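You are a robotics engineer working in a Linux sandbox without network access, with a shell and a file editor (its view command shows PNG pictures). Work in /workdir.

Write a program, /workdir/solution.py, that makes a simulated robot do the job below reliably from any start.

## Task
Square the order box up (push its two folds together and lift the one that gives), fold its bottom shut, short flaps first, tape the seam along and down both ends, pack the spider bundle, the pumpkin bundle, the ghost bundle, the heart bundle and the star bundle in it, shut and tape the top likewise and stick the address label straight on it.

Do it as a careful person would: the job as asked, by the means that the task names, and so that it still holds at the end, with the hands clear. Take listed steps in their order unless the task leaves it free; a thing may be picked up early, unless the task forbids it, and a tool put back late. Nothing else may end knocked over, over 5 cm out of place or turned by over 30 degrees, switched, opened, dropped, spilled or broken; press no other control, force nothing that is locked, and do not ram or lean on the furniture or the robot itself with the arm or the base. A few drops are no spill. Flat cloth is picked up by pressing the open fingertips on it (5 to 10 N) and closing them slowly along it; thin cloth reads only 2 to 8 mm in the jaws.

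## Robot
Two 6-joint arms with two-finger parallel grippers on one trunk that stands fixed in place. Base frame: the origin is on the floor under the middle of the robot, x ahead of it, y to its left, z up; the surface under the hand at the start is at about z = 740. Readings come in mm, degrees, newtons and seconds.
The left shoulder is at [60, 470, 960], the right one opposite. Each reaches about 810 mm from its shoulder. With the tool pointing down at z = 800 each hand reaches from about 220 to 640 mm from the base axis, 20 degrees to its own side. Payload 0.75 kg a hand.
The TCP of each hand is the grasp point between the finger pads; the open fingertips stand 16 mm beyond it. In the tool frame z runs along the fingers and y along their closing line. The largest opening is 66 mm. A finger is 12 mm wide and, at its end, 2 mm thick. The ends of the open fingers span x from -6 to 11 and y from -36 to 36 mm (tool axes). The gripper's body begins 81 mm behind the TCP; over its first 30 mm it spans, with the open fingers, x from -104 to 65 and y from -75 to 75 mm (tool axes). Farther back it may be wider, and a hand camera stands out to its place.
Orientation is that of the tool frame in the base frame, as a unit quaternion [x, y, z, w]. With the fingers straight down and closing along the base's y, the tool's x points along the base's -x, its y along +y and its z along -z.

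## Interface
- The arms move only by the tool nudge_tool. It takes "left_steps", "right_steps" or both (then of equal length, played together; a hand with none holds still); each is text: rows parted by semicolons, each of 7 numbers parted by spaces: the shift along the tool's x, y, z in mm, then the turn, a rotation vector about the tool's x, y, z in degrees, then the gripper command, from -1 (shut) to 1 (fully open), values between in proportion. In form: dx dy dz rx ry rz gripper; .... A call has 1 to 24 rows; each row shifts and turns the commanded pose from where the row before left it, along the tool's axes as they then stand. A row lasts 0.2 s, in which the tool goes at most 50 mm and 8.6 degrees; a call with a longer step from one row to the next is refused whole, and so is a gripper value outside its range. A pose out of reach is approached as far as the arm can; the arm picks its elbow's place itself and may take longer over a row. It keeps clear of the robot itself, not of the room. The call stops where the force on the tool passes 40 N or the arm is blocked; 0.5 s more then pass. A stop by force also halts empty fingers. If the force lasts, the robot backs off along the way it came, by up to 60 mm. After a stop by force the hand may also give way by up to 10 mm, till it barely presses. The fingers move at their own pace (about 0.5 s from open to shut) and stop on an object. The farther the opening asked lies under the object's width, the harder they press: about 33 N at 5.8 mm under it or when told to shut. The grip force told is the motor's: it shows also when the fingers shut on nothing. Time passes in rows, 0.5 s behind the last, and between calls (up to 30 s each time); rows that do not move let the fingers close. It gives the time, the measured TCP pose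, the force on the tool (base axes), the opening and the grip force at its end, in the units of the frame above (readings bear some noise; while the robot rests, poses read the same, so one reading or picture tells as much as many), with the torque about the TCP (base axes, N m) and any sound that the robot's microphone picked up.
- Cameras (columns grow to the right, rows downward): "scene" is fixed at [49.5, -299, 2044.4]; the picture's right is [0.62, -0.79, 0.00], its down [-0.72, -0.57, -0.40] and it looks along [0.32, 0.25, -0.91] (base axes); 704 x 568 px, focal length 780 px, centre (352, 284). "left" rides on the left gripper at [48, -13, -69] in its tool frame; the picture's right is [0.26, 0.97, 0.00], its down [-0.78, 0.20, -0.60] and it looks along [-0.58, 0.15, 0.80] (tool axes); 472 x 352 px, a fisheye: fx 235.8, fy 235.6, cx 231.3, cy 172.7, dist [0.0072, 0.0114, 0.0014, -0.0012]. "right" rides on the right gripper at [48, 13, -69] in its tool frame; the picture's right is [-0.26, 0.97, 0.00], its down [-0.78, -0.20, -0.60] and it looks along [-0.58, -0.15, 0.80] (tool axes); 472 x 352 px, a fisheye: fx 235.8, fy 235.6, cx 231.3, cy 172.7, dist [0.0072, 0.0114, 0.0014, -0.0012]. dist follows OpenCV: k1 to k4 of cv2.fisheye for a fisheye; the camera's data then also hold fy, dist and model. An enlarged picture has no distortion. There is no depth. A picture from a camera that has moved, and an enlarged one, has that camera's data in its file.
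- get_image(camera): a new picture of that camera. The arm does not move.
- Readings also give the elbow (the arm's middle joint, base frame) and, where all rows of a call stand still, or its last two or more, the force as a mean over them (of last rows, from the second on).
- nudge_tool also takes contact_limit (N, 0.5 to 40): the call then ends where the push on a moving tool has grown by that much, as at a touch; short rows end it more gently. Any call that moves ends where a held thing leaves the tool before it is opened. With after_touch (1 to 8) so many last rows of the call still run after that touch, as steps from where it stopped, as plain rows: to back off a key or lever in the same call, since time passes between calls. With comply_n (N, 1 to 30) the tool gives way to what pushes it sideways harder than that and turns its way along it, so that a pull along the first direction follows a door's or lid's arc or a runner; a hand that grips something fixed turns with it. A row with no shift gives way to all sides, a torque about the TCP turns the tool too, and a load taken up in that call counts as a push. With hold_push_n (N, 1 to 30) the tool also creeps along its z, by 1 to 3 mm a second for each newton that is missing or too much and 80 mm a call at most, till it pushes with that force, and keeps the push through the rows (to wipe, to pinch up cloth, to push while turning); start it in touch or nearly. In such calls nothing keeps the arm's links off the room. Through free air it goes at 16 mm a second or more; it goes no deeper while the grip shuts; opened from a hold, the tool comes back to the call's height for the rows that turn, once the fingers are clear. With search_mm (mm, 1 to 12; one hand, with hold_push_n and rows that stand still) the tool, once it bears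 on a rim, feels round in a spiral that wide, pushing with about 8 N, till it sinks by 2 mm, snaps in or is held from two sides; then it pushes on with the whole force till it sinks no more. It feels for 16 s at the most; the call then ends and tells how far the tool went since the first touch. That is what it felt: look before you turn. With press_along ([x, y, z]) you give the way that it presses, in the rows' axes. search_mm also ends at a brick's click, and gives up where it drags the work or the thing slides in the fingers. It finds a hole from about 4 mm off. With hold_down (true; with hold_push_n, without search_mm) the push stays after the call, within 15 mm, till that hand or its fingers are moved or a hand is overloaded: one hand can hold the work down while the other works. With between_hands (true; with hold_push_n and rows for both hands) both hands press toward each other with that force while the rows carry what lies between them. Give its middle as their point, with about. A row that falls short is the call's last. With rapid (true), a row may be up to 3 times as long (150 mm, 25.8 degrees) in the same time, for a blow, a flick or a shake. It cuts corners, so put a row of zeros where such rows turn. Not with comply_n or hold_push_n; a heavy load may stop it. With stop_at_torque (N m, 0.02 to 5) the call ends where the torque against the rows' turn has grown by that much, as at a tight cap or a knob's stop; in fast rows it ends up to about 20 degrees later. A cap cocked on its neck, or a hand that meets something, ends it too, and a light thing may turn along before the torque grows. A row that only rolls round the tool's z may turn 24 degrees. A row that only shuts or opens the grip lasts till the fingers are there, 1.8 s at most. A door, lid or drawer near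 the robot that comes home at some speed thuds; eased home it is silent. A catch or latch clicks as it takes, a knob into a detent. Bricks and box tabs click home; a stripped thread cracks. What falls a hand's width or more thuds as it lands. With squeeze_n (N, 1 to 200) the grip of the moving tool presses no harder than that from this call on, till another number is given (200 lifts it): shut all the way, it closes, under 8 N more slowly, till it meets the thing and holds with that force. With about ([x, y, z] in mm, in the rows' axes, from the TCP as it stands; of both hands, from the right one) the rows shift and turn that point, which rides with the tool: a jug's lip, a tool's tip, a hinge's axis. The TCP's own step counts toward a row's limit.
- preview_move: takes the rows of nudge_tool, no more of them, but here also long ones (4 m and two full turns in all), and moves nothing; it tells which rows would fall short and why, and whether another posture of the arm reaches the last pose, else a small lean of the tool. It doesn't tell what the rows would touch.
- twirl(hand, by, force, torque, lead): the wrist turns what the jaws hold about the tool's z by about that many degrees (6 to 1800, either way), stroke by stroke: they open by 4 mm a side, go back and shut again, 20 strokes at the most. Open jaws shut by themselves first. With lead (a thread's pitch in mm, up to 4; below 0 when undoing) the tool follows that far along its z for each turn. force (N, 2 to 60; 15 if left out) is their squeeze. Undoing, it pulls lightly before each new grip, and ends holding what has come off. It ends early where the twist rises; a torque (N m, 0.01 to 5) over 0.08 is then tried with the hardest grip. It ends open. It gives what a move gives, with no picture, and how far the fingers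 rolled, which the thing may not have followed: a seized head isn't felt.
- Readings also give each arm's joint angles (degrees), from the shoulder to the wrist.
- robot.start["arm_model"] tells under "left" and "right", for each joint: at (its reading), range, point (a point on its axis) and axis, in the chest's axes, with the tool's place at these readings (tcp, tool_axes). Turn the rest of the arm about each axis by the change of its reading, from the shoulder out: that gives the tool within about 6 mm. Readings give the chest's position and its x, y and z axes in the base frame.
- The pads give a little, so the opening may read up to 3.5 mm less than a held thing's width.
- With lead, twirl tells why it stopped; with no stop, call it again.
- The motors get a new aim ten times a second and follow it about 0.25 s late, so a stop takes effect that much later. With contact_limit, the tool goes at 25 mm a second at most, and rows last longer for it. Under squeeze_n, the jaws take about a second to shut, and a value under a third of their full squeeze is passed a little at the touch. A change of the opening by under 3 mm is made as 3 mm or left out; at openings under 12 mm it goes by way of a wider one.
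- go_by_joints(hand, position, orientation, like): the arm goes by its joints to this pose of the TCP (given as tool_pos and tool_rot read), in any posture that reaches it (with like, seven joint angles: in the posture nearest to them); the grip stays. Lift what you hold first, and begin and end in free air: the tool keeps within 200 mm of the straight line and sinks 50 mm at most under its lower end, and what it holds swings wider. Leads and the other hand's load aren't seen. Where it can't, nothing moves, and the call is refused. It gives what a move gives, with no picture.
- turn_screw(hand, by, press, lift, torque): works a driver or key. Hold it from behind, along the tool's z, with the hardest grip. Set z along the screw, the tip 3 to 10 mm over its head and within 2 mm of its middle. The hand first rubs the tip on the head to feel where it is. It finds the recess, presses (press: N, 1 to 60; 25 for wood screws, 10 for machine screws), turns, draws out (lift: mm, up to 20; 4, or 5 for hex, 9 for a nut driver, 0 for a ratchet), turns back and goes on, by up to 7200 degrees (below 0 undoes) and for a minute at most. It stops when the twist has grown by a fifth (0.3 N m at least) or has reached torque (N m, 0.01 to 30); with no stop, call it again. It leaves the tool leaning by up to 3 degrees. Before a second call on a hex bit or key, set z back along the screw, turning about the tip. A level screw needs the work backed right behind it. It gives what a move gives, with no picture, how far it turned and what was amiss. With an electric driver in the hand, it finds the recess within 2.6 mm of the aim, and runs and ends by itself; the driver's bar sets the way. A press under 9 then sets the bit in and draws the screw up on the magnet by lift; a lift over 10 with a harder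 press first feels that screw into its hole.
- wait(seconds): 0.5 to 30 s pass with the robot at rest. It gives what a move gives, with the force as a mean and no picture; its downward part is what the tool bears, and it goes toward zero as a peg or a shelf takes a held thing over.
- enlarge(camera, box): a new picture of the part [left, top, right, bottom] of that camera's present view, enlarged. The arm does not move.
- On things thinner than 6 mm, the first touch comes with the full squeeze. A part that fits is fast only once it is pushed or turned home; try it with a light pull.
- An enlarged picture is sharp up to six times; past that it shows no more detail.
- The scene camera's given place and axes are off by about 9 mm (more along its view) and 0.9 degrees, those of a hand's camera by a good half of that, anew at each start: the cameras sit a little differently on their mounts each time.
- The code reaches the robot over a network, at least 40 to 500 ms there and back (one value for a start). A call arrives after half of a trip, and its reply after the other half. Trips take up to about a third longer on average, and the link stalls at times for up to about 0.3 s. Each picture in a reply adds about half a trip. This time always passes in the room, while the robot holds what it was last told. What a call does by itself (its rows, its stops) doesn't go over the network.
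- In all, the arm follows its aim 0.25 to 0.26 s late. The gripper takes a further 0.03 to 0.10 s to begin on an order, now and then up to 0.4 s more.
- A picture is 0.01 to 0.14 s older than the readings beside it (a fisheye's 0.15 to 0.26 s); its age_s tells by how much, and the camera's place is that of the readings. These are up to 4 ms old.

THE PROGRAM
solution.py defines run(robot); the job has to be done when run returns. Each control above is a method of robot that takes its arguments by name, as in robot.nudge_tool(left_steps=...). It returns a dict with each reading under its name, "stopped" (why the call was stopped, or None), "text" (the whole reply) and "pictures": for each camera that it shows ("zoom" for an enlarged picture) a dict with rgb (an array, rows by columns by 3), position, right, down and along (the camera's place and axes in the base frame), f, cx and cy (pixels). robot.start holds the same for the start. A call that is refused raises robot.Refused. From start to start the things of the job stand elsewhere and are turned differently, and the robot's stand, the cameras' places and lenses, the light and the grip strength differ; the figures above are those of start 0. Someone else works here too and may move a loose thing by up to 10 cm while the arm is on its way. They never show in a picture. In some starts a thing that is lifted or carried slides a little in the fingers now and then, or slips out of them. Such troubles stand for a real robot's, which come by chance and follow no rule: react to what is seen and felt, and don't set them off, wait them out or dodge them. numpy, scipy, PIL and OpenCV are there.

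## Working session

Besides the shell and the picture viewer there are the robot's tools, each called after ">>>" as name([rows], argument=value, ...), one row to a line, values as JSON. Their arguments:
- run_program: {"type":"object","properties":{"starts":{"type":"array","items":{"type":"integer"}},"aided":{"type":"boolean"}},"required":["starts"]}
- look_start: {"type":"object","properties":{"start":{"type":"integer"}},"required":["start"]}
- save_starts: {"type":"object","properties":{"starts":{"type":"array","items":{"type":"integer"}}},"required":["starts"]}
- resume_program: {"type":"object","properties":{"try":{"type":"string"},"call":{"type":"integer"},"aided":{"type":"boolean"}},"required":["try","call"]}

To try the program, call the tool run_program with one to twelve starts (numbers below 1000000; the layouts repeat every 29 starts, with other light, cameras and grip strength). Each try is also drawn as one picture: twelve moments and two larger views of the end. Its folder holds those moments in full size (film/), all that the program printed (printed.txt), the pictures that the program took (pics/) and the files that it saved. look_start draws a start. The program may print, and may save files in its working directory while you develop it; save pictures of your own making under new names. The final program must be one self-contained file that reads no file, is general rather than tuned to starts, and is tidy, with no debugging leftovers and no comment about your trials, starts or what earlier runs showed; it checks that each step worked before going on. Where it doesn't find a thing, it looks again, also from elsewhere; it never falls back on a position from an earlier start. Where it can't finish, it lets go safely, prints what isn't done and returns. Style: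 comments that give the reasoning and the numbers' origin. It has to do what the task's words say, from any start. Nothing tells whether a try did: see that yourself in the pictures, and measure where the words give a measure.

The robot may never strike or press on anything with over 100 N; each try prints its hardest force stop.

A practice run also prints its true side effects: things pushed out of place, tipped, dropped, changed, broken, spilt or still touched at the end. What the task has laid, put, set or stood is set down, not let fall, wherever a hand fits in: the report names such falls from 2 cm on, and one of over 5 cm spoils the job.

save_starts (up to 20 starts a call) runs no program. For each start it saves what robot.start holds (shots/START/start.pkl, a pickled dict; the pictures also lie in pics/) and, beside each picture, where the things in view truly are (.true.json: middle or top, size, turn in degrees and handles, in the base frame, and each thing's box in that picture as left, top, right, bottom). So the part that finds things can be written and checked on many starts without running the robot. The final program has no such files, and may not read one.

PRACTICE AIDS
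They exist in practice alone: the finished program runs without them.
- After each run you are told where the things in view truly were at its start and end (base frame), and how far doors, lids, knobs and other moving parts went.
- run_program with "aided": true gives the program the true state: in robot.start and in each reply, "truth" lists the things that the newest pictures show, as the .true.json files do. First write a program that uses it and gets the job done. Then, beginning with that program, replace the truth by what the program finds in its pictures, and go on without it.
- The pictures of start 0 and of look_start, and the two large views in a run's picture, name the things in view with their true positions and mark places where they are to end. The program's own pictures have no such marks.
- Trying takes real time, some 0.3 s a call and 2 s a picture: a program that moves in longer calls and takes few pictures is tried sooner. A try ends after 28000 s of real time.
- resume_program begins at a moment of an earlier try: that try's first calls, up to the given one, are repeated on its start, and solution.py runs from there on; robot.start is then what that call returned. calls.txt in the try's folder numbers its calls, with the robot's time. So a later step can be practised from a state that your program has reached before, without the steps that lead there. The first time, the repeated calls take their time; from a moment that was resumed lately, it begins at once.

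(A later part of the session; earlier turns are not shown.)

```bash
cd /workdir; sed -n 1,430p src/6_job.py
```

```text
# ---------------------------------------------------------------- the job

def both(poses):
    """A list of poses for both hands, as a path for each."""
    return {hand: [pair[hand] for pair in poses] for hand in HANDS}


def carried(pose, old, new):
    """Where a pose gets to when what it belongs to slides from one place (x, y, yaw) to another."""
    R = spin(2, new[2] - old[2])
    return pose.but(p=R @ (pose.p - [*old[:2], 0]) + [*new[:2], 0], R=R @ pose.R)


def grid(*ranges):
    return np.array(list(itertools.product(*ranges)), float)


def rim(place, u, e, z=TABLE + 5):
    """Points along a rectangle that spans these ranges of u and e."""
    site, t = Site.of(place, z), np.linspace(0, 1, 11)[:, None]
    corners = [site.at(a, b, 0) for a, b in zip(np.repeat(u, 2), (*e, *e[::-1]))]
    return np.vstack([a + (b - a) * t for a, b in zip(corners, corners[1:] + corners[:1])])


class Job(Motion):
    def __init__(self, robot):
        super().__init__(robot, Rig())
        self.box = Box()
        self.board = self.gun = self.label = self.table_edge = self.stand = None

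    # ------------------------------------------------------------ looking

    @property
    def place(self):
        return self.rig.x[Rig.PART['box']]

    @place.setter
    def place(self, place):
        self.rig.x[Rig.PART['box']] = place

    @property
    def top(self):
        return Site.of(self.place, self.box.middle(self.place)[2] + SHORT_HINGE)

    def things(self):
        return ROOM.plus(self.box.panels(self.place))

    def neighbours(self):
        near = Solids.of([PLATE, FAR_SIDE])
        for solids, place in ((BOARD.plus(BUNDLE_ZONE), self.board), (GUN, self.gun), (FEEDER.plus(LABEL), self.label)):
            near = near.plus(at_place(solids, place))
        return near

    def to(self, **poses):
        for hand, pose in poses.items():
            self.travel(hand, pose, self.things())

    def back_off(self):
        """After a trouble: stop pushing, let go of what the fingers pinch, and draw the empty hands back and up."""
        for hand, arm in self.arm.items():
            if arm.load is None:
                pose = arm.pose.but(gap=min(arm.width + 20, OPEN) if arm.width > 1.5 else 0)
                back = pose.moved(-20 * pose.R[:, 2] + 5 * Z)
                for goal in (pose, back, back.moved(max(self.top.c[2] + 100 - back.p[2], 0) * Z)):
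                    with contextlib.suppress(Trouble):
                        self.go(mm=12, rest=3, touching=True, **{hand: goal})

    def again(self, step, shapes=(), times=3):
        """Try a step until it works. After a failure the box is sought anew, in the shapes that it may now have."""
        for _ in range(times - 1):
            try:
                return step()
            except Trouble as trouble:
                say(f'{trouble}; trying again')
                self.back_off()
                self.find_box(shapes or [{}])
        return step()

    def park(self, *hands):
        """Out to the sides, where the arms hide least from the scene camera."""
        self.to(**{hand: Pose(np.array([270, 660 * SIDE[hand], 1000]), frame(-Z, y=Y), OPEN) for hand in hands})

    def look_from(self, hand, target, distance, **wishes):
        self.to(**{hand: self.vantage(hand, target, distance, self.things(), **wishes)})
        return self.view(hand)

    def look(self, *cameras, **doubts):
        """Fit the box in pictures from these cameras; tells whether it was found."""
        views = [self.view(camera, self.box.middle(self.place)) for camera in cameras]
        return fit_box(self.rig, self.box, views, **doubts).good

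    def see(self, *cameras, **doubts):
        if not self.look(*cameras, **doubts):
            raise Trouble('the box does not look as it should')

    def find_box(self, shapes):
        """Look anew, with the arms out of the way, and take whichever of these shapes of the box fits best."""
        self.park(*HANDS)
        view, found = self.view('scene'), []
        for shape in shapes:
            rig, box = copy.deepcopy((self.rig, self.box))
            vars(box).update(shape)
            view.eye = rig.eye(view)
            fit = fit_box(rig, box, [view], moved=(60, 15), shear=8, flaps=8)
            found.append((fit.good * fit.share, rig.x, rig.covariance, box))
        share, *best = max(found, key=lambda item: item[0])
        if not share:
            raise Trouble('the box is not to be found')
        self.rig.x, self.rig.covariance, self.box = best

    def survey(self):
        self.place = 450, -100, -90
        self.park(*HANDS)
        overview = self.view('scene')
        self.place, score = find_flat_box([overview])
        self.look('scene', shear=0.1, flaps=0.3, tilt=0.2)
        views = {'scene': [overview]}
        for hand in HANDS:
            views[hand] = [self.look_from(hand, self.box.middle(self.place), distance, wish=wish) for wish, distance in (
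                ((50, 60, 90), 420), ((-40, 40, -80), 330), ((0, 90, 0), 380), ((-60, 80, 40), 330))]
            target = np.array([440, 190, 770] if hand == 'left' else [470, -420, 780])
            views[hand].append(self.look_from(hand, target, 400, steep=65))
            self.rig.see_fingers(views[hand])
            for view in views[hand][:4]:
                view.eye = self.rig.eye(view)
                fit_box(self.rig, self.box, [view], shear=0.1, flaps=0.3, tilt=0.2)
            if hand == 'left':
                self.park(hand)
        overview.eye, left, right = self.rig.eye(overview), views['left'][-1], views['right'][-1]
        left.eye, right.eye = self.rig.eye(left), self.rig.eye(right)
        self.table_edge = find_table_edge([overview])
        self.board, a = find_board([overview, left], at_place(FLAT_BOX, self.place))
        self.gun, b = find_gun([overview, right])
        self.label, c = find_label([overview, right])
        say('edge', self.table_edge, 'board', self.board, 'gun', self.gun, 'label', self.label, 'scores', np.array([score, a, b, c]) * 100)

    # ------------------------------------------------------------ choosing places

    def ease(self, poses, things=None, load=None):
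        """How well the hands do at these (hand, pose): degrees to spare in the joints, or mm to the things if fewer."""
        worst = math.inf
        for hand, pose in poses:
            q = self.rig.joints(hand, pose)
            worst = min(worst, ease_of(q))
            if q is not None and things is not None:
                middles, radii = balls(hand, q + self.rig.x[Rig.PART[hand][:6]], pose.gap or 0, load)
                worst = min(worst, (things.distance(middles[:-7]) - radii[:-7]).min())
        return worst

    def room_for_box(self, place, near):
        """How far the standing box would be from its neighbours; its middle also stays well over the table."""
        return min(near.distance(rim(place, (-114, 114), (-79, 79))).min() - 8, (place[0] - self.table_edge - 70) / 2)

    def best_place(self, ease_at, wish, *ranges, stay=False):
        """The place for the standing box where it has room and the hands do best; of good ones, the nearest to a wish.
        If it may stay, it does so wherever that is nearly as good."""
        near = self.neighbours()

        def score(place):
            return min(self.room_for_box(place, near), 14, ease_at(place, near))

        best, most = None, -math.inf
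        for place in sorted(grid(*ranges), key=lambda place: norm(place - wish)):
            far = norm(place - wish) / 30
            if min(self.room_for_box(place, near), 14) - far > most and score(place) - far > most:
                best, most = place, score(place) - far
        if stay and score(self.place) > min(score(best) - 2, 7):
            best = self.place.copy()
        say('place', ease_at.__qualname__.split('.')[1], best, 'room %.0f ease %.0f' % (self.room_for_box(best, near), ease_at(best, near)))
        return best

    def choose_stand(self, z):
        """Where to shut flaps that are hinged at height z. The left hand's reach to the far flap is what limits it."""
        def ease_at(place, near):
            top = Site.of(place, z)
            poses = [(hand, on_short_flap(top, hand, angle, off)) for hand in HANDS for angle, off in ((0, 18), (90, 0), (70, 30))]
            poses += [(hand, on_long_flap(top, hand, angle)) for hand in HANDS for angle in (0, 90)]
            poses += [('right', between_short_flaps(top, 100, 33))]
            if self.box.lying:
                poses += [('right', on_upper_flap(Site.of(place, TABLE + 140), 90, -10, -8, 0)), *astride_short_flaps(top, 8, 88).items()]
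            else:
                poses += by_short_flaps(top, 40).items()
            return self.ease(poses, near)

        return self.best_place(ease_at, [355, -105, -38], range(310, 421, 10), range(-180, -39, 10), range(-56, -20, 7))

    def choose_taping(self):
        """Where to tape. The right hand's reach to the left end, with the gun laid back, is what limits it."""
        def ease_at(place, near):
            top = Site.of(place, self.top.c[2])
            gun = [with_roller(top, HANGING, *point) for point in ((150, 30), (140, -52, -6), (-135, 10, 66), (-135, -52, 66), (-215, -10, 20))]
            hands = [('left', beside_seam(top, 0)), ('left', across_seam(top, 0)), *at_corners(top._replace(c=top.at(0, 0, -35)), out=20).items()]
            return min(self.ease([('right', pose) for pose in gun], near, gun_balls(HANGING)), self.ease(hands, near))

        return self.best_place(ease_at, [375, -110, -28], range(325, 436, 10), range(-180, -49, 10), range(-49, -6, 7), stay=True)

    def choose_packing(self):
        """Only the left hand reaches the board, and only the right one gets into the box at all the leans needed.
        So the box needs a place on the right, and beside it a spot where the bundles change hands."""
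        near, upright = self.neighbours(), Box.upright()

        def box_score(place):
            room = self.room_for_box(place, near)
            poses = [*by_short_flaps(Site.of(place, TABLE + 91)).items()]
            poses += [('right', in_slot(place, bundle.slot).moved(up * Z)) for bundle in BUNDLES for up in (0, 190)]
            return min(room, self.ease(poses)) if room > -10 else room - 50

        def at_spot(hand, spot, flip=0):
            return hand, at_bundle(Site.of(spot + [0, 0, flip], TABLE + BUNDLE_HEIGHT), PACKING_LEAN)

        spots = []
        for spot in grid(range(300, 461, 20), range(-120, 81, 20), range(0, 360, 30)):
            room = min(near.distance(np.array([*spot[:2], TABLE + 5])) - 48, spot[0] - self.table_edge - 50)
            if room > -5:
                poses = [at_spot('right', spot), max((at_spot('left', spot, flip) for flip in (0, 180)), key=lambda pose: self.ease([pose]))]
                spots.append((min(room, self.ease(poses, near)), spot, poses))
        spots = sorted(spots, key=lambda spot: -spot[0])[:150]
        hands = [[balls(hand, self.rig.joints(hand, pose), OPEN) for hand, pose in poses] for score, _, poses in spots if score > -50]
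        middles, radii = (np.array([np.concatenate([hand[k] for hand in pair]) for pair in hands]) for k in (0, 1))

        def with_spot(place):
            score = box_score(place)
            if score < -10:
                return score, place, spots[0][1]
            panels = upright.panels(place)
            free = np.minimum((panels.distance(middles) - radii).min(1) - 8, [
                panels.distance(np.array([*spot[:2], TABLE + 20])) - 50 for _, spot, _ in spots[:len(hands)]])
            scores = np.minimum(free, [spot[0] for spot in spots[:len(hands)]])
            return min(score, scores.max()), place, spots[scores.argmax()][1]

        score, self.packing, self.spot = max(map(with_spot, grid(range(320, 461, 20), range(-290, -149, 20), range(-120, -49, 10))),
                                             key=lambda found: min(found[0], 12) - norm(found[1] - [390, -200, -90]) / 40)
        say('packing', self.packing, self.spot, score)

    def choose_landing(self):
        """Where to land the box that is turned over: at the place for packing, if the hands get there."""
        def ease_at(place, near):
            path = turning_over(self.place, place)[26:]
            poses = [at_corners(*step) for step in path] + [at_corners(*path[-1], out=35)]
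            if not all(self.arm[hand].reaches(*way, degrees=0) for hand, way in both(poses).items()):
                return -50
            carrying = self.ease(by_short_flaps(Site.of(place, TABLE + 91), 30).items())
            return min(self.ease([item for pair in poses[-2:] for item in pair.items()], near) + 11, carrying + 4)

        return self.best_place(ease_at, self.packing, range(320, 461, 20), range(-290, -109, 20), range(-120, -49, 10))

    def flap_slant(self, place):
        """The slant at which the right hand best takes the lying tube by its flap, and how well it does."""
        middle, near = Site.of(place, TABLE + CARD + HALF_WIDE), self.neighbours()
        ease = {slant: self.ease([('right', pose) for pose in (
            on_upper_flap(middle, 0, -20, 12, slant), on_upper_flap(middle, 0, 30, 12, slant),
            *(standing_up(place, self.stand, slant, t) for t in (0.3, 0.6, 1)))], near) for slant in (0, 15, 30)}
        slant = max(ease, key=lambda slant: min(ease[slant], 8) - slant / 100)
        return slant, ease[slant]

    def way_to_room(self):
        """Places through which the flat box can slide to where the hands do better at it; None if it may stay."""
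        near, old = self.neighbours(), self.place.copy()

        def room(place):
            return near.distance(rim(place, (-112, 262), (-122, 122))).min()

        def score(place, floor=-math.inf):
            """The slower tests are left out once it is below the floor."""
            flat, least = Site.of(place, TABLE), 10
            # The left wall leans out over the neighbours while it is bent past square.
            for test in (lambda: (flat.at(HALF_WIDE, 0, 0)[0] - self.table_edge - 100) / 2, lambda: room(place) - 4,
                         lambda: near.distance(rim(place, (-185, -184), (-122, 122), TABLE + 45)).min() - 4,
                         lambda: self.ease([*at_folds(flat, 15, (3, 3)).items(), ('right', astride_fold(flat, 135))], near),
                         lambda: self.flap_slant(place)[1]):
                if least > floor:
                    least = min(least, test())
            return least

        best, most = None, score(old) + 2
        middle = Site.of(old, 0).at(HALF_WIDE, 0, 0)
        places = [np.array([*(middle + [dx, dy, 0] - HALF_WIDE * heading(yaw))[:2], yaw])
                  for dx, dy, yaw in grid(range(-90, 91, 15), range(-75, 76, 15), range(-126, -73, 6))] if most < 6 else []
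        for place in sorted(places, key=lambda place: norm((place - old) * [1, 1, 2])):
            far, way = norm((place - old) * [1, 1, 2]) / 60, np.linspace(old, place, 9)
            worth = score(place, most + far) - far
            if worth > most and min(map(room, way)) > min(room(old) - 1, 3):
                best, most = way, worth
        say('room', old, score(old), None if best is None else (best[-1], score(best[-1])))
        return best

    # ------------------------------------------------------------ squaring

    def make_room(self):
        """Slide the flat box under the fingertips. It slips a little under them, so it may take several goes."""
        for _ in range(4):
            way = self.way_to_room()
            if way is None:
                return

            def worth(hand, u, e, lean):
                poses = [(hand, on_flat_box(place, hand, u, e, lean).moved(up * Z)) for place in way[::4] for up in (0, 90)]
                return min(self.ease(poses), self.ease(poses[::2], self.neighbours()), 7) - lean / 20 - abs(u - HALF_WIDE + 140 * SIDE[hand]) / 60

            choices = {'left': grid((-85, -20, 50), (0, -95), range(0, 41, 5)), 'right': grid((215,), (0,), range(0, 41, 5))}
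            how = {hand: max(choices[hand], key=lambda how: worth(hand, *how)) for hand in HANDS}
            log('leans', how, [worth(hand, *how[hand]) for hand in HANDS])
            paths = {hand: [on_flat_box(place, hand, *how[hand]) for place in way] for hand in HANDS}
            self.to(**{hand: path[0].moved(90 * Z) for hand, path in paths.items()})
            self.see('left', 'right', 'scene', moved=(6, 2), shear=0.1)
            if norm(self.place - way[0]) > 15:
                continue
            self.go(**{hand: path[0].moved(15 * Z) for hand, path in paths.items()})
            self.go(mm=8, touching=True, **{hand: [pose.but(push=-6 * Z) for pose in path] for hand, path in paths.items()})
            self.go(**{hand: [path[-1].moved(up * Z) for up in (5, 90)] for hand, path in paths.items()})
            self.place = way[-1]
            self.see('left', 'right', 'scene', moved=(40, 20), shear=0.1)

    def open_folds(self, seam):
        """Push the folds together and lift the right one, by a tip that high over the table."""
        left, right = self.arm['left'], self.arm['right']
        self.make_room()
        planned = self.place.copy()
        self.to(**at_folds(Site.of(planned, TABLE), 15, (100, 100)))
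        self.see('left', 'right', 'scene', moved=(4, 1), shear=0.1)
        if norm(self.place - planned) > 15:
            raise Trouble('the box has been moved')
        flat = Site.of(self.place, TABLE)
        self.go(**both([at_folds(flat, 15, (up, up)) for up in (80, 12)]))
        # The right tip has to find the seam between two layers of card, so the table's height is felt first.
        self.feel_down(**at_folds(flat, 15, (2, 2)))
        table = np.array([left.pose.p[2], right.pose.p[2]]) - TABLE

        def tips(out, push, lift=0):
            """The left tip stays on the table, where it cannot ride up over its fold."""
            poses = at_folds(flat, out, table + (0, seam + lift), push)
            return {**poses, 'left': poses['left'].but(push=poses['left'].push - 5 * Z)}

        self.go(mm=5, right=tips(12, 0, 5)['right'])
        self.go(mm=4, right=tips(7, 0)['right'])
        self.settle('right')
        self.go(mm=3, touching=True, left=tips(0, 4)['left'])
        self.go(mm=3, touching=True, right=tips(-3, 0)['right'])
        # The creases buckle under some 25 N. The readings are led to 29 N, since the robot stops at 40.
        push, spans = 10, []
        for lift in (0, 0, 0, 25):
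            self.go(mm=3, touching=True, **tips(0, push, lift))
            spans.append(norm(right.pose.p - left.pose.p))
            push += min(0.6 * (29 - (right.force - left.force) @ flat.u / 2), 32 - push, 4 if lift else 10)
        peek()
        self.go(mm=5, touching=True, left=tips(0, push)['left'], right=tips(-6, push, 60)['right'])
        peek()
        # A box that opens is 8 mm shorter from fold to fold by now; one that tilts as a plate is not.
        shorter = spans[2] - norm(right.pose.p - left.pose.p)
        log('span', np.array(spans), shorter)
        self.box.shear = 28
        if shorter < 3 or not self.look('scene', moved=(25, 8), shear=8) or self.box.shear < 15:
            self.box.shear = FLAT
            self.go(mm=6, touching=True, **both([tips(0, 6, 4), tips(15, 0, 4)]))
            raise Trouble('the fold did not give')
        # The walls spring back by 50 degrees, so from 76 they stay far enough open for the fingers to get round the fold.
        flat, stop = Site.of(self.place, TABLE + table[1]), left.pose.but(push=5 * flat.u - 3 * Z)
        arc = [at_rising_fold(flat, shear) for shear in (*np.linspace(min(self.box.shear + 3, 70), 76, 7), *range(68, 19, -8))]
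        self.go(mm=8, touching=True, left=[stop] * len(arc), right=[pose.but(push=4 * unit(stop.p - pose.p)) for pose in arc])
        self.go(mm=10, touching=True, left=stop.but(push=ZERO).moved(10 * (Z - flat.u)), right=arc[-1].moved(25 * flat.u))
        self.box.shear = 25
        self.go(left=left.aim.moved(80 * Z), right=right.aim.moved(70 * Z))

    def bend_walls(self):
        """Swing the walls up, with the left tip as a stop, and on past square to where they meet, 135 degrees."""
        flat = Site.of(self.place, TABLE)
        self.to(left=at_folds(flat, 15, (90, 0))['left'], right=astride_fold(flat, self.box.shear).moved(35 * flat.u + 65 * Z))
        self.see('left', 'right', 'scene', moved=(15, 4), shear=6)
        if self.box.shear < 14:
            raise Trouble('the box has fallen shut')
        flat = Site.of(self.place, TABLE)
        stop = at_folds(flat, 0, (0, 0))['left'].but(push=4 * flat.u - 5 * Z)
        self.go(mm=15, left=at_folds(flat, 12, (12, 0))['left'], right=astride_fold(flat, self.box.shear).moved(30 * flat.u + 6 * Z))
        self.go(mm=5, touching=True, left=[stop.but(push=-5 * Z).moved(-12 * flat.u), stop],
                right=[astride_fold(flat, self.box.shear).moved(out * flat.u + 3 * Z) for out in (15, 0)])
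        arc = [astride_fold(flat, shear, -3 * flat.u - down * Z) for shear, down in zip(np.linspace(self.box.shear, 76, 8), np.linspace(0, 4, 8))]
        self.go(mm=7, touching=True, left=[stop] * len(arc), right=arc)
        peek()
        # The stop has to make way for the left wall. From then on a push downward keeps the box from sliding.
        pinning = -14 * Z - 3 * flat.u
        self.go(mm=7, touching=True, left=stop, right=astride_fold(flat, 79, pinning))
        self.go(mm=12, touching=True, left=[stop.but(push=ZERO).moved(out * flat.u + up * Z) for out, up in ((-12, 10), (-50, 65), (-120, 130))],
                right=[astride_fold(flat, shear, pinning) for shear in (82, 88, 96)])
        peek()
        self.park('left')
        self.go(mm=7, touching=True, right=[astride_fold(flat, shear, -down * Z - on * flat.u)
                                            for shear, down, on in ((105, 13, 2), (115, 10, 1), (125, 8, 0), (135, 8, 0))])
        peek()
        self.go(mm=8, touching=True, right=[astride_fold(flat, shear, -2 * Z) for shear in range(128, 79, -8)])
        self.go(right=[self.arm['right'].aim.but(push=ZERO).moved(out * flat.u + up * Z) for out, up in ((15, 15), (50, 90))])
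        self.box.shear = 84
        self.see('scene', 'right', moved=(40, 10), shear=8)
        if self.box.shear < 70:
            raise Trouble('the box does not stay square')

    def square_up(self):
        seams = itertools.cycle((6.5, 5, 8, 4))

        def attempt():
            if self.box.shear < 14:
                self.open_folds(next(seams))
            self.bend_walls()

        self.again(attempt, [{'shear': shear} for shear in (FLAT, 25, 45, 65, 85)], times=8)

    def stand_up(self):
        """Take the tube by its upper near flap and stand it on its far flaps, at the place where it is to be shut."""
        slant, _ = self.flap_slant(self.place)

        def lying():
            return Site.of(self.place, TABLE + CARD + HALF_WIDE)._replace(c=self.box.middle(self.place))

        def held(middle, depth):
            return on_upper_flap(middle, 0, depth, 12, slant).moved(HALF_WIDE * cos(self.box.shear) * middle.u)

        self.to(right=held(lying(), -35).moved(30 * Z).but(gap=54))
        self.see('right', 'scene', moved=(4, 1))
        self.go(right=held(lying(), -15).moved(6 * Z))
        self.go(mm=10, right=held(lying(), 30))
        self.grip(right=0)
        log('width', self.arm['right'].width)
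        middle = np.r_[lying().c[:2], self.place[2]]
        path = [standing_up(middle, self.stand, slant, t) for t in np.linspace(0, 1, 10)]
        path = [pose.moved(HALF_WIDE * cos(self.box.shear) * heading(yaw)) for pose, yaw in zip(path, np.linspace(middle[2], self.stand[2], 10))]
        self.go(mm=12, deg=4, touching=True, right=path)
        self.go(mm=5, touching=True, right=path[-1].moved(-40 * Z))
        peek()
        self.grip(right=54)
        self.go(mm=12, right=path[-1].moved(20 * Z - 8 * heading(self.stand[2] + 90)))
        self.box.lying, self.place = False, self.stand
```

```bash
cd /workdir; cat src/4_things.py src/5_poses.py
```

```text
# ---------------------------------------------------------------- the things on the table

def block(low, high):
    low, high = np.array(low, float), np.array(high, float)
    return (low + high) / 2, np.eye(3), (high - low) / 2


def standing(x, y, size, turns=(0,)):
    """Cuboids on the table, about (x, y) in a thing's own axes. Several turned ones make a drum."""
    return [(np.array([x, y, TABLE + size[2] / 2]), spin(2, deg), np.array(size) / 2) for deg in turns]


# Sizes as measured in the pictures, each in the thing's own level axes.
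FLAT_BOX = Solids.of(standing(HALF_WIDE, 0, (370, 240, 12)))
BOARD = Solids.of(standing(0, 0, (190, 280, 13)))
BUNDLE_ZONE = Solids.of(standing(0, 0, (160, 256, 44)))
# The gun lies on its side, x from the handle to the roller. It is placed by the middle of its handle.
HANDLE = Solids.of([block((-60, -11, TABLE + 14), (60, 11, TABLE + 44))])
HUB = Solids.of(standing(129, 25.5, (72, 30, 57), (0, 45, 90, 135)))
GUN = HANDLE.plus(Solids.of(standing(129, 25.5, (100, 42, 58), (0, 45, 90, 135)) + standing(205, -20, (85, 55, 58))
                            + standing(65, 15, (50, 50, 58))))
GUN_MIDDLE = 29.0       # the height of the handle's middle and of the tape's
# From the handle's middle: the roller, the orange parts (roll, roller and the tape between them), and balls round all.
ROLLER, ROLLER_RADIUS = np.array([235.0, -33.5, 0.0]), 12.0
TAPE = Solids.of([([129.5, 26.5, 0], spin(2, deg), (53, 10.5, 24)) for deg in np.arange(0, 180, 22.5)]
                 + [(ROLLER, spin(2, deg), (11.5, 5, 24)) for deg in (0, 45, 90, 135)] + [([202.7, 2.7, 0], spin(2, -61.7), (47, 0.5, 24))])
GUN_BALLS = np.array([[-45, 0, 0, 20], [0, 0, 0, 20], [45, 0, 0, 24], [129, 25.5, 0, 61], [190, -10, 0, 45], [225, -25, 0, 38]], float)
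# The label lies on its feeder, x along it from the end that overhangs.
LABEL_HEIGHT = TABLE + 75
LABEL = Solids.of([block((-50, -31, LABEL_HEIGHT - 0.4), (50, 31, LABEL_HEIGHT + 0.4))])
FEEDER = Solids.of(standing(33, 0, (118, 120, 75)))

BOARD_TOP, BUNDLE_HEIGHT = TABLE + 13, 31.0


class Bundle(NamedTuple):
    name: str
    closing: float      # the way in which it is narrow enough for the fingers: 0 along its paper band, 90 across
    length: float       # at right angles to that
    slot: tuple         # its place in the box: column along the long walls, and far (1) or near (-1) row
    half: tuple         # the right half of its top's outline, as x, y, x, y ...
    only_right: tuple = ()

    @property
    def outline(self):
        half = np.reshape(self.half, (-1, 2))
        return np.vstack([np.reshape(self.half[:-4] + self.only_right + self.half[-4:], (-1, 2)), half[::-1] * [-1, 1]])


BUNDLES = (
    Bundle('spider', 90, 80, (0, 1), (12, -27, 18, -19, 41, -19, 41, -2, 30, 2, 20, 1, 19, 3, 26, 9, 38, 7, 38, 10, 30, 15,
                                          18, 9, 13, 14, 18, 20, 28, 22, 26, 26, 16, 25, 9, 15)),
    Bundle('pumpkin', 0, 62, (1, 1), (14, -30, 15, -25, 28, -18, 28, -2, 23, 9, 16, 16, 5, 18, 2, 30), (21, 20, 21, 26, 16, 23, 7, 23)),
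    Bundle('ghost', 0, 65, (-1, 1), (0, -25, 10, -32, 19, -25, 27, -30, 28, -3, 25, -1, 20, 19, 13, 28, 4, 32)),
    Bundle('heart', 90, 61, (1, -1), (0, -27, 4, -20, 23, -20, 23, -3, 29, 4, 30, 14, 24, 23, 16, 26, 9, 25, 0, 17)),
    Bundle('star', 90, 58, (-1, -1), (0, -20, 18, -27, 17, -19, 21, -18, 21, -2, 29, 7, 10, 12, 0, 27)))

PLATE = block((-300, -900, 0), (172, 900, 838))         # the robot's own
FAR_SIDE = block((650, -200, 0), (1500, 1200, 1010))    # where the instruction cards stand
# On long ways the arms also keep above all that lies on the table, which is under 80 mm high.
ROOM = Solids.of([PLATE, FAR_SIDE, block((172, -1200, 0), (1500, 1200, TABLE + 80))])


def find_flat_box(views):
    plan = Plan(views, [450, -150, TABLE + 8], (640, 900), 3)
    return plan.best_match(card_like(plan.rgb), FLAT_BOX.footprints(), range(-177, 1, 3))


def find_board(views, box):
    """Other boards look much the same, but only this one is crowded with bright things narrower than 60 mm."""
    plan = Plan(views[:1], [450, 170, BOARD_TOP + BUNDLE_HEIGHT], (420, 700), 3)
    ground = cv2.morphologyEx(np.nan_to_num(plan.rgb[..., 0], nan=255), cv2.MORPH_OPEN, np.ones((20, 20)))
    bright = ramp(np.nan_to_num(plan.rgb[..., 0]) / (ground + 8), 1.3, 1.8)
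    crowded = cv2.minMaxLoc(cv2.GaussianBlur(bright, (0, 0), 25, borderType=cv2.BORDER_CONSTANT))[3]
    plan = Plan(views, [*plan.point(*crowded)[:2], BOARD_TOP], (480, 480), 3)
    image = np.where(box.distance(plan.points) < 12, 0, board_like(plan.rgb))
    return plan.best_match(image, BOARD.footprints(), range(-180, 0, 3), within=55)


def find_gun(views):
    plan = Plan(views, [430, -450, TABLE + 48], (560, 640), 3)
    return plan.best_match(red_like(plan.rgb), HANDLE.plus(HUB).footprints(), range(-90, 90, 3))


def find_label(views):
    plan = Plan(views, [600, -330, LABEL_HEIGHT], (400, 560), 2)
    return plan.best_match(paper_like(plan.rgb), LABEL.footprints(), range(-90, 90, 3))


def brightest(plan, channel):
    """Where a colour channel is the brightest within 20 mm, which holds in sun and shadow alike."""
    value = np.nan_to_num(plan.rgb[..., channel])
    near = np.ones((int(40 / plan.mm),) * 2, np.uint8)
    return ramp(value / (cv2.dilate(cv2.GaussianBlur(value, (0, 0), 2 / plan.mm), near) + 5), 0.45, 0.9)


def refine_label(view, near, z):
    """Its place from a rough one; None if it is not there. In blue it stands out from card and tape, too."""
    plan = Plan([view], [*near[:2], z], (190, 190), 0.7)
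    place, score = plan.best_match(brightest(plan, 2), LABEL.footprints(), near[2] + np.arange(-15, 15.1, 0.75), rim=4, depth=3)
    log('label', place, '%.2f' % score)
    return place if score > 0.2 else None


def find_bundles(views, bundles, middle, z):
    """Rough places of these bundles, if their tops, bright in red, are at height z. They are much alike, so the surest
    match goes first, and its spot is then closed to the others."""
    plan = Plan(views, [*middle[:2], z], (520, 520), 1.3)
    image, found, matches = brightest(plan, 0), {}, {}
    while len(found) < len(bundles):
        for bundle in set(bundles) - set(found) - set(matches):
            matches[bundle] = plan.best_match(image, [bundle.outline], range(0, 360, 5), rim=4, depth=4)
        best = max(matches, key=lambda bundle: matches[bundle][1])
        found[best] = matches[best][0]
        log('find', best.name, matches[best])
        image[norm(plan.points[..., :2] - found[best][:2]) < 30] = 0.5
        matches = {bundle: match for bundle, match in matches.items() if norm(match[0][:2] - found[best][:2]) > 45}
    return found


def refine_bundle(view, bundle, near, z):
    """Its place from a rough one; None if it is not there."""
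    plan = Plan([view], [*near[:2], z], (140, 140), 0.7)
    place, score = plan.best_match(brightest(plan, 0), [bundle.outline], near[2] + np.arange(-20, 21, 2), rim=4, depth=4)
    log('refine', bundle.name, place, '%.2f' % score)
    return place if score > 0.25 and norm(place[:2] - near[:2]) < 25 else None


def find_table_edge(views):
    """The x at which the table begins: the gap before it is darker all along."""
    plan = Plan(views, [240, 0, TABLE], (240, 1000), 3)
    shade = np.log(plan.rgb.mean(-1) + 8)
    steps = np.nan_to_num(np.clip(shade[:, 3:] - shade[:, :-3], -0.3, 0.3)).sum(0)
    return plan.point(np.flatnonzero(steps > 0.6 * steps.max())[-1] + 0.5, 0)[0]


# ---------------------------------------------------------------- where the hands go, in the box's own terms

class Site(NamedTuple):
    """A point of the box, with u along its long walls (to the robot's right) and e across (away from the robot)."""
    c: np.ndarray
    u: np.ndarray
    e: np.ndarray

    @staticmethod
    def of(place, z):
        return Site(np.array([*place[:2], z]), heading(place[2]), heading(place[2] + 90))

    def at(self, u, e, z):
        return self.c + u * self.u + e * self.e + z * Z


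def on_flat_box(place, hand, u, e, lean):
    """Shut fingertips on the flat box. The wrist leans toward its shoulder as far as the reach asks for."""
    spot = Site.of(place, TABLE).at(u, e, 9)
    back = unit(level(SHOULDER[hand] - spot))
    return Pose(spot, frame(leaning((back, lean)), x=back), 0)


def at_folds(flat, out, up, push=0):
    """Shut fingertips at the two folds of the flat box. They lean outward, so that an edge of each, which the
    fold can turn on, bears on it: flat pads would hold the fold shut."""
    return {'left': Pose(flat.at(-HALF_LONG - out, 0, up[0]), frame(leaning((-flat.u, 27.5)), y=-flat.u), 0, push * flat.u),
            'right': Pose(flat.at(HALF_LONG + 2 * HALF_WIDE + out, 0, up[1]), frame(leaning((flat.u, 26)), y=-flat.u), 0,
                          -push * flat.u)}


def rising_hinge(flat, shear):
    return flat.at(HALF_LONG + 2 * HALF_WIDE * cos(shear), 0, CARD + 2 * HALF_WIDE * sin(shear))


def at_rising_fold(flat, shear):
    """The shut right fingertips at the fold that rises, on its arc about the lower corner."""
    return at_folds(flat, 0, (0, 0))['right'].but(p=rising_hinge(flat, shear))


def astride_fold(flat, shear, push=ZERO, lean=30):
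    """The open right fingers about that fold: one on the upper wall, the other against the right wall, first with its
    pad and, once the wall is steeper than the pad, with its tip. Neither can slip off or get caught in the crease."""
    down, steep = OPEN * sin(lean) - CARD, max(shear, 90 - lean)
    outer = rising_hinge(flat, shear) + (CARD - down * cos(steep)) / sin(steep) * flat.u - down * Z
    return Pose(outer - OPEN / 2 * (cos(lean) * flat.u - sin(lean) * Z), frame(leaning((flat.u, lean)), y=-flat.u), OPEN, push)


def on_upper_flap(middle, rolled, depth, dip, slant):
    """Fingers over and under the lying tube's upper near flap, with the tube rolled by so much toward standing.
    They dip against the flap's plane, and come in at a slant within it."""
    roll = turn(-rolled * middle.u)
    way = turn(-dip * middle.u) @ (middle.e * cos(slant) - middle.u * sin(slant))
    spot = -(LONG_HINGE + FLAP - depth) * middle.e + (HALF_WIDE + CARD / 2) * Z
    return Pose(middle.c + roll @ spot, roll @ frame(way, y=turn(-dip * middle.u) @ -Z))


def standing_up(middle, stand, slant, t):
    """The hand at that flap, the part t of the way from where the tube's middle lies to 40 mm over where it shall stand."""
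    site = Site.of(middle + (stand - middle) * t, TABLE + (LONG_HINGE + FLAP - 1.5) * sin(90 * t) + (HALF_WIDE + CARD) * cos(90 * t) + 40)
    return on_upper_flap(site, 90 * t, 30, 12 - 20 * t, slant)


def astride_short_flaps(top, angle, radius):
    """Fingers on both sides of each short flap, both flaps leaning toward the left by that angle."""
    way = Z * cos(angle) - top.u * sin(angle)
    return {hand: Pose(top.at(-side * (HALF_LONG + CARD / 2), 0, 0) + radius * way, frame(-way, x=-top.e))
            for hand, side in SIDE.items()}


def on_short_flap(top, hand, angle, off=0):
    """A shut fingertip on the outside of a short flap, or so far off it. The hand leans away from the other one and
    toward the robot, which keeps its rail and second camera off the long flaps. The push is the crease's: it bends
    with 16 N mm a degree, and by 35 degrees it has begun to yield."""
    inward = top.u * SIDE[hand]
    radius = np.interp(angle, (60, 110), (50, 40))
    way, face = Z * cos(angle) + inward * sin(angle), Z * sin(angle) - inward * cos(angle)
    force = 0 if off else np.interp(angle, (30, 60, 130), (0, 4, 9))
    return Pose(top.at(-SIDE[hand] * (HALF_LONG + CARD / 2), 28, 0) + radius * way + (5 + off) * face,
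                frame(leaning((-inward, np.interp(angle, (0, 40), (35, 17))), (-top.e, 18)), x=-top.e), 0, -force * face)


def between_short_flaps(top, up, gap):
    """Fingers in the gap between the short flaps: opened there, their backs hold both flaps down."""
    return Pose(top.at(0, 3, up), frame(-Z, x=-top.e), gap)


def on_long_flap(top, hand, angle, up=0, force=0):
    """A shut finger laid from outside over a long flap's edge: the far one for the left hand, the near one for the
    right. Pressed down, its sloping back sends the flap inward, and the push goes into the table instead of sliding
    the light box. As the flap sinks, the hand steepens and draws back until its tip is on the flap's face: across the
    seam it would be caught by the other flap. The hands face each other, or they would turn the box between them."""
    side = SIDE[hand]
    slope, over = np.interp(angle, (30, 42, 65, 90), (10, 15, 28, 45)), np.interp(angle, (42, 62), (22, 0))
    radius = np.interp(angle, (62, 80), (FLAP, FLAP - 14))
    along, slant = (-92, 32) if hand == 'left' else (-55, 25)
    ahead = spin(2, slant) @ (-side * top.e)
    way, under = ahead * cos(slope) - Z * sin(slope), -ahead * sin(slope) - Z * cos(slope)
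    edge = top.at(along, side * (HALF_WIDE + CARD / 2 - radius * sin(angle)), CARD + radius * cos(angle) + up)
    return Pose(edge + over * way - (2 + 0.44 * over) * under, frame(way, x=side * np.cross(ahead, Z)), 0, -force * Z)


def across_seam(top, up, force=0):
    """The open left fingers on both long flaps, leaning back so that the gun can come near."""
    return Pose(top.at(-20, 0, 8 + up), frame(leaning((-top.u, 42)), x=-Z), OPEN, -force * Z)


def beside_seam(top, up, force=0):
    """The open left fingers on the far long flap, leaning away from the gun's way."""
    return Pose(top.at(-10, 56, 6 + up), frame(leaning((top.e, 38), (-top.u, 15)), x=-top.e), OPEN, -force * Z)


def at_handle(gun, up=0):
    """Fingers at the gun's handle, as near to the heavy roll as they fit."""
    site = Site.of(gun, TABLE + 5)
    return Pose(site.at(32, 0, up), frame(-Z, x=site.u))


# Lifted, the gun swings in the fingers until its handle lies against the hand: its pose in the tool's axes.
HANG = 47.5
HANGING = Pose(np.array([-5, 5, -44.0]), np.array([[cos(HANG), 0, sin(HANG)], [0, -1, 0], [sin(HANG), 0, -cos(HANG)]]).T)


def gun_balls(grasp):
    return np.column_stack([grasp.p + GUN_BALLS[:, :3] @ grasp.R.T, GUN_BALLS[:, 3]])


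def with_roller(top, grasp, u, z, lean=8, push=(0, 0), skew=(0, 0)):
    """The pose that has the roller's axis at (u, z) from the middle of the shut flaps' surface. The handle stands up
    from it and leans by so much toward the left, which is the way that the gun goes."""
    gun = np.column_stack([top.u * sin(lean) - Z * cos(lean), top.u * cos(lean) + Z * sin(lean), -top.e])
    R = turn(skew[0] * top.u + skew[1] * Z) @ gun @ grasp.R.T
    return Pose(top.at(u, 0, 1.5 * CARD + z) - R @ (grasp.p + grasp.R @ ROLLER), R, 0, push[0] * top.u + push[1] * Z)


def laying_gun(gun, hang):
    """The hand on its arc about the gun's nose, which rests on the table while the gun swings back to level."""
    reach = ROLLER[0] - 32
    return at_handle(gun, reach * sin(hang)).moved(reach * (1 - cos(hang)) * heading(gun[2]))


# The box's outer corner from its middle, and the angle of the diagonal to its length.
CORNER = np.array([HALF_LONG, HALF_WIDE]) + CARD
DIAGONAL = yaw_of(CORNER)


def at_corners(site, slope=50, rolled=0, out=0, force=0):
    """Open fingers astride the far left and the near right corner: only the pads have any grip on the card.

    The box is rolled by so much about that diagonal. The hands swing about their fingertips meanwhile, so that they
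    slope down to it before the half turn and after it.
    """
    diagonal, way = heading(yaw_of(site.u) - DIAGONAL), heading(yaw_of(site.u) - 50)
    roll, slope = turn(rolled * diagonal), slope * cos(rolled)
    tips = OPEN / 2 * (sin(50) * site.u - cos(50) * site.e) - (4 + out) * way
    return {hand: Pose(site.c - side * (norm(CORNER) * diagonal - roll @ tips),
                       roll @ frame(side * way * cos(slope) - Z * sin(slope), x=Z), OPEN, side * force * diagonal)
            for hand, side in SIDE.items()}


def turning_over(old, new):
    """The way on which the box is lifted from one place, rolled over and landed at another, as (site, slope, rolled).

    The corners are taken about where it balances, 99 mm up before and 67 mm up after. It rolls where both hands have
    the most play in their joints, and so high that its flaps, which swing 173 mm wide, pass over the things.
    """
    start, high, end = np.r_[old, TABLE + 99], np.array([385, -105, -60, TABLE + 245]), np.r_[new + [0, 0, 2 * DIAGONAL], TABLE + 67]
    path = [(start + (high - start) * [t, t, t, min(1, 2 * t + 0.2)], 0) for t in np.linspace(0, 1, 9)]
    path += [(high, rolled) for rolled in range(10, 181, 10)]
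    path += [(high + (end - high) * [t, t, t, 0.8 * t * t], 180) for t in np.linspace(0, 1, 9)[1:]] + [(end, 180)]
    return [(Site.of(at[:3], at[3]), 32 if rolled < 90 else 52, rolled) for at, rolled in path]


# The hand is 169 mm broad across its two cameras and the box 150. So it goes in with its closing line along the box,
# leaning so far toward the small camera that the large one stays above the flaps. It takes a bundle leaning alike.
PACKING_LEAN, GRIP_DEPTH = 24, 13


def at_bundle(site, lean, tilt=0):
    """Fingers that close along u on a bundle whose top is at the site. The wrist leans toward e, and tilts toward u."""
    R = turn(tilt * site.e) @ frame(leaning((site.e, lean)), x=site.e)
    return Pose(site.at(0, 0, -GRIP_DEPTH), R, OPEN)


def in_slot(place, slot):
    """A bundle's lowest edge 5 mm over the box's floor. At the ends the hand tilts, for its rail to clear the wall."""
    column, row = slot
    tilt = 21 * column * row
    middle = Site.of(place, TABLE + 2 * CARD + 5 + BUNDLE_HEIGHT + 26 * abs(sin(tilt))).at(62 * column, 35 * row, 0)
    return at_bundle(Site.of([*middle[:2], place[2] + 90 + 90 * row], middle[2]), PACKING_LEAN, tilt)


def by_short_flaps(top, up=0):
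    """Fingers on both short flaps, to carry the open box. The left flap bends out, toward its far-off arm."""
    return {hand: astride_short_flaps(top, angle, 48 + up)[hand] for hand, angle in (('left', 25), ('right', 0))}


def pinching(label, u, up, slope=25, gap=0):
    """Fingers over and under a label, u from its middle along its length. The slope lifts the rail off what is below."""
    return Pose(label.at(u, 0, up), frame(label.u * cos(slope) - Z * sin(slope), y=Z), gap)


def label_site(top):
    """As the leaflet shows it: along the seam and beside it. The right hand brings it from the right."""
    return Site(top.at(0, 37, 1.5 * CARD), -top.u, -top.e)


def on_label(label, u, e, up=0, force=0):
    """The shut left fingers, leaning so far that only their slick side rubs on the label."""
    return Pose(label.at(u, e, 2 + up), frame(leaning((label.u, 35)), y=label.u), 0, -force * Z)
```

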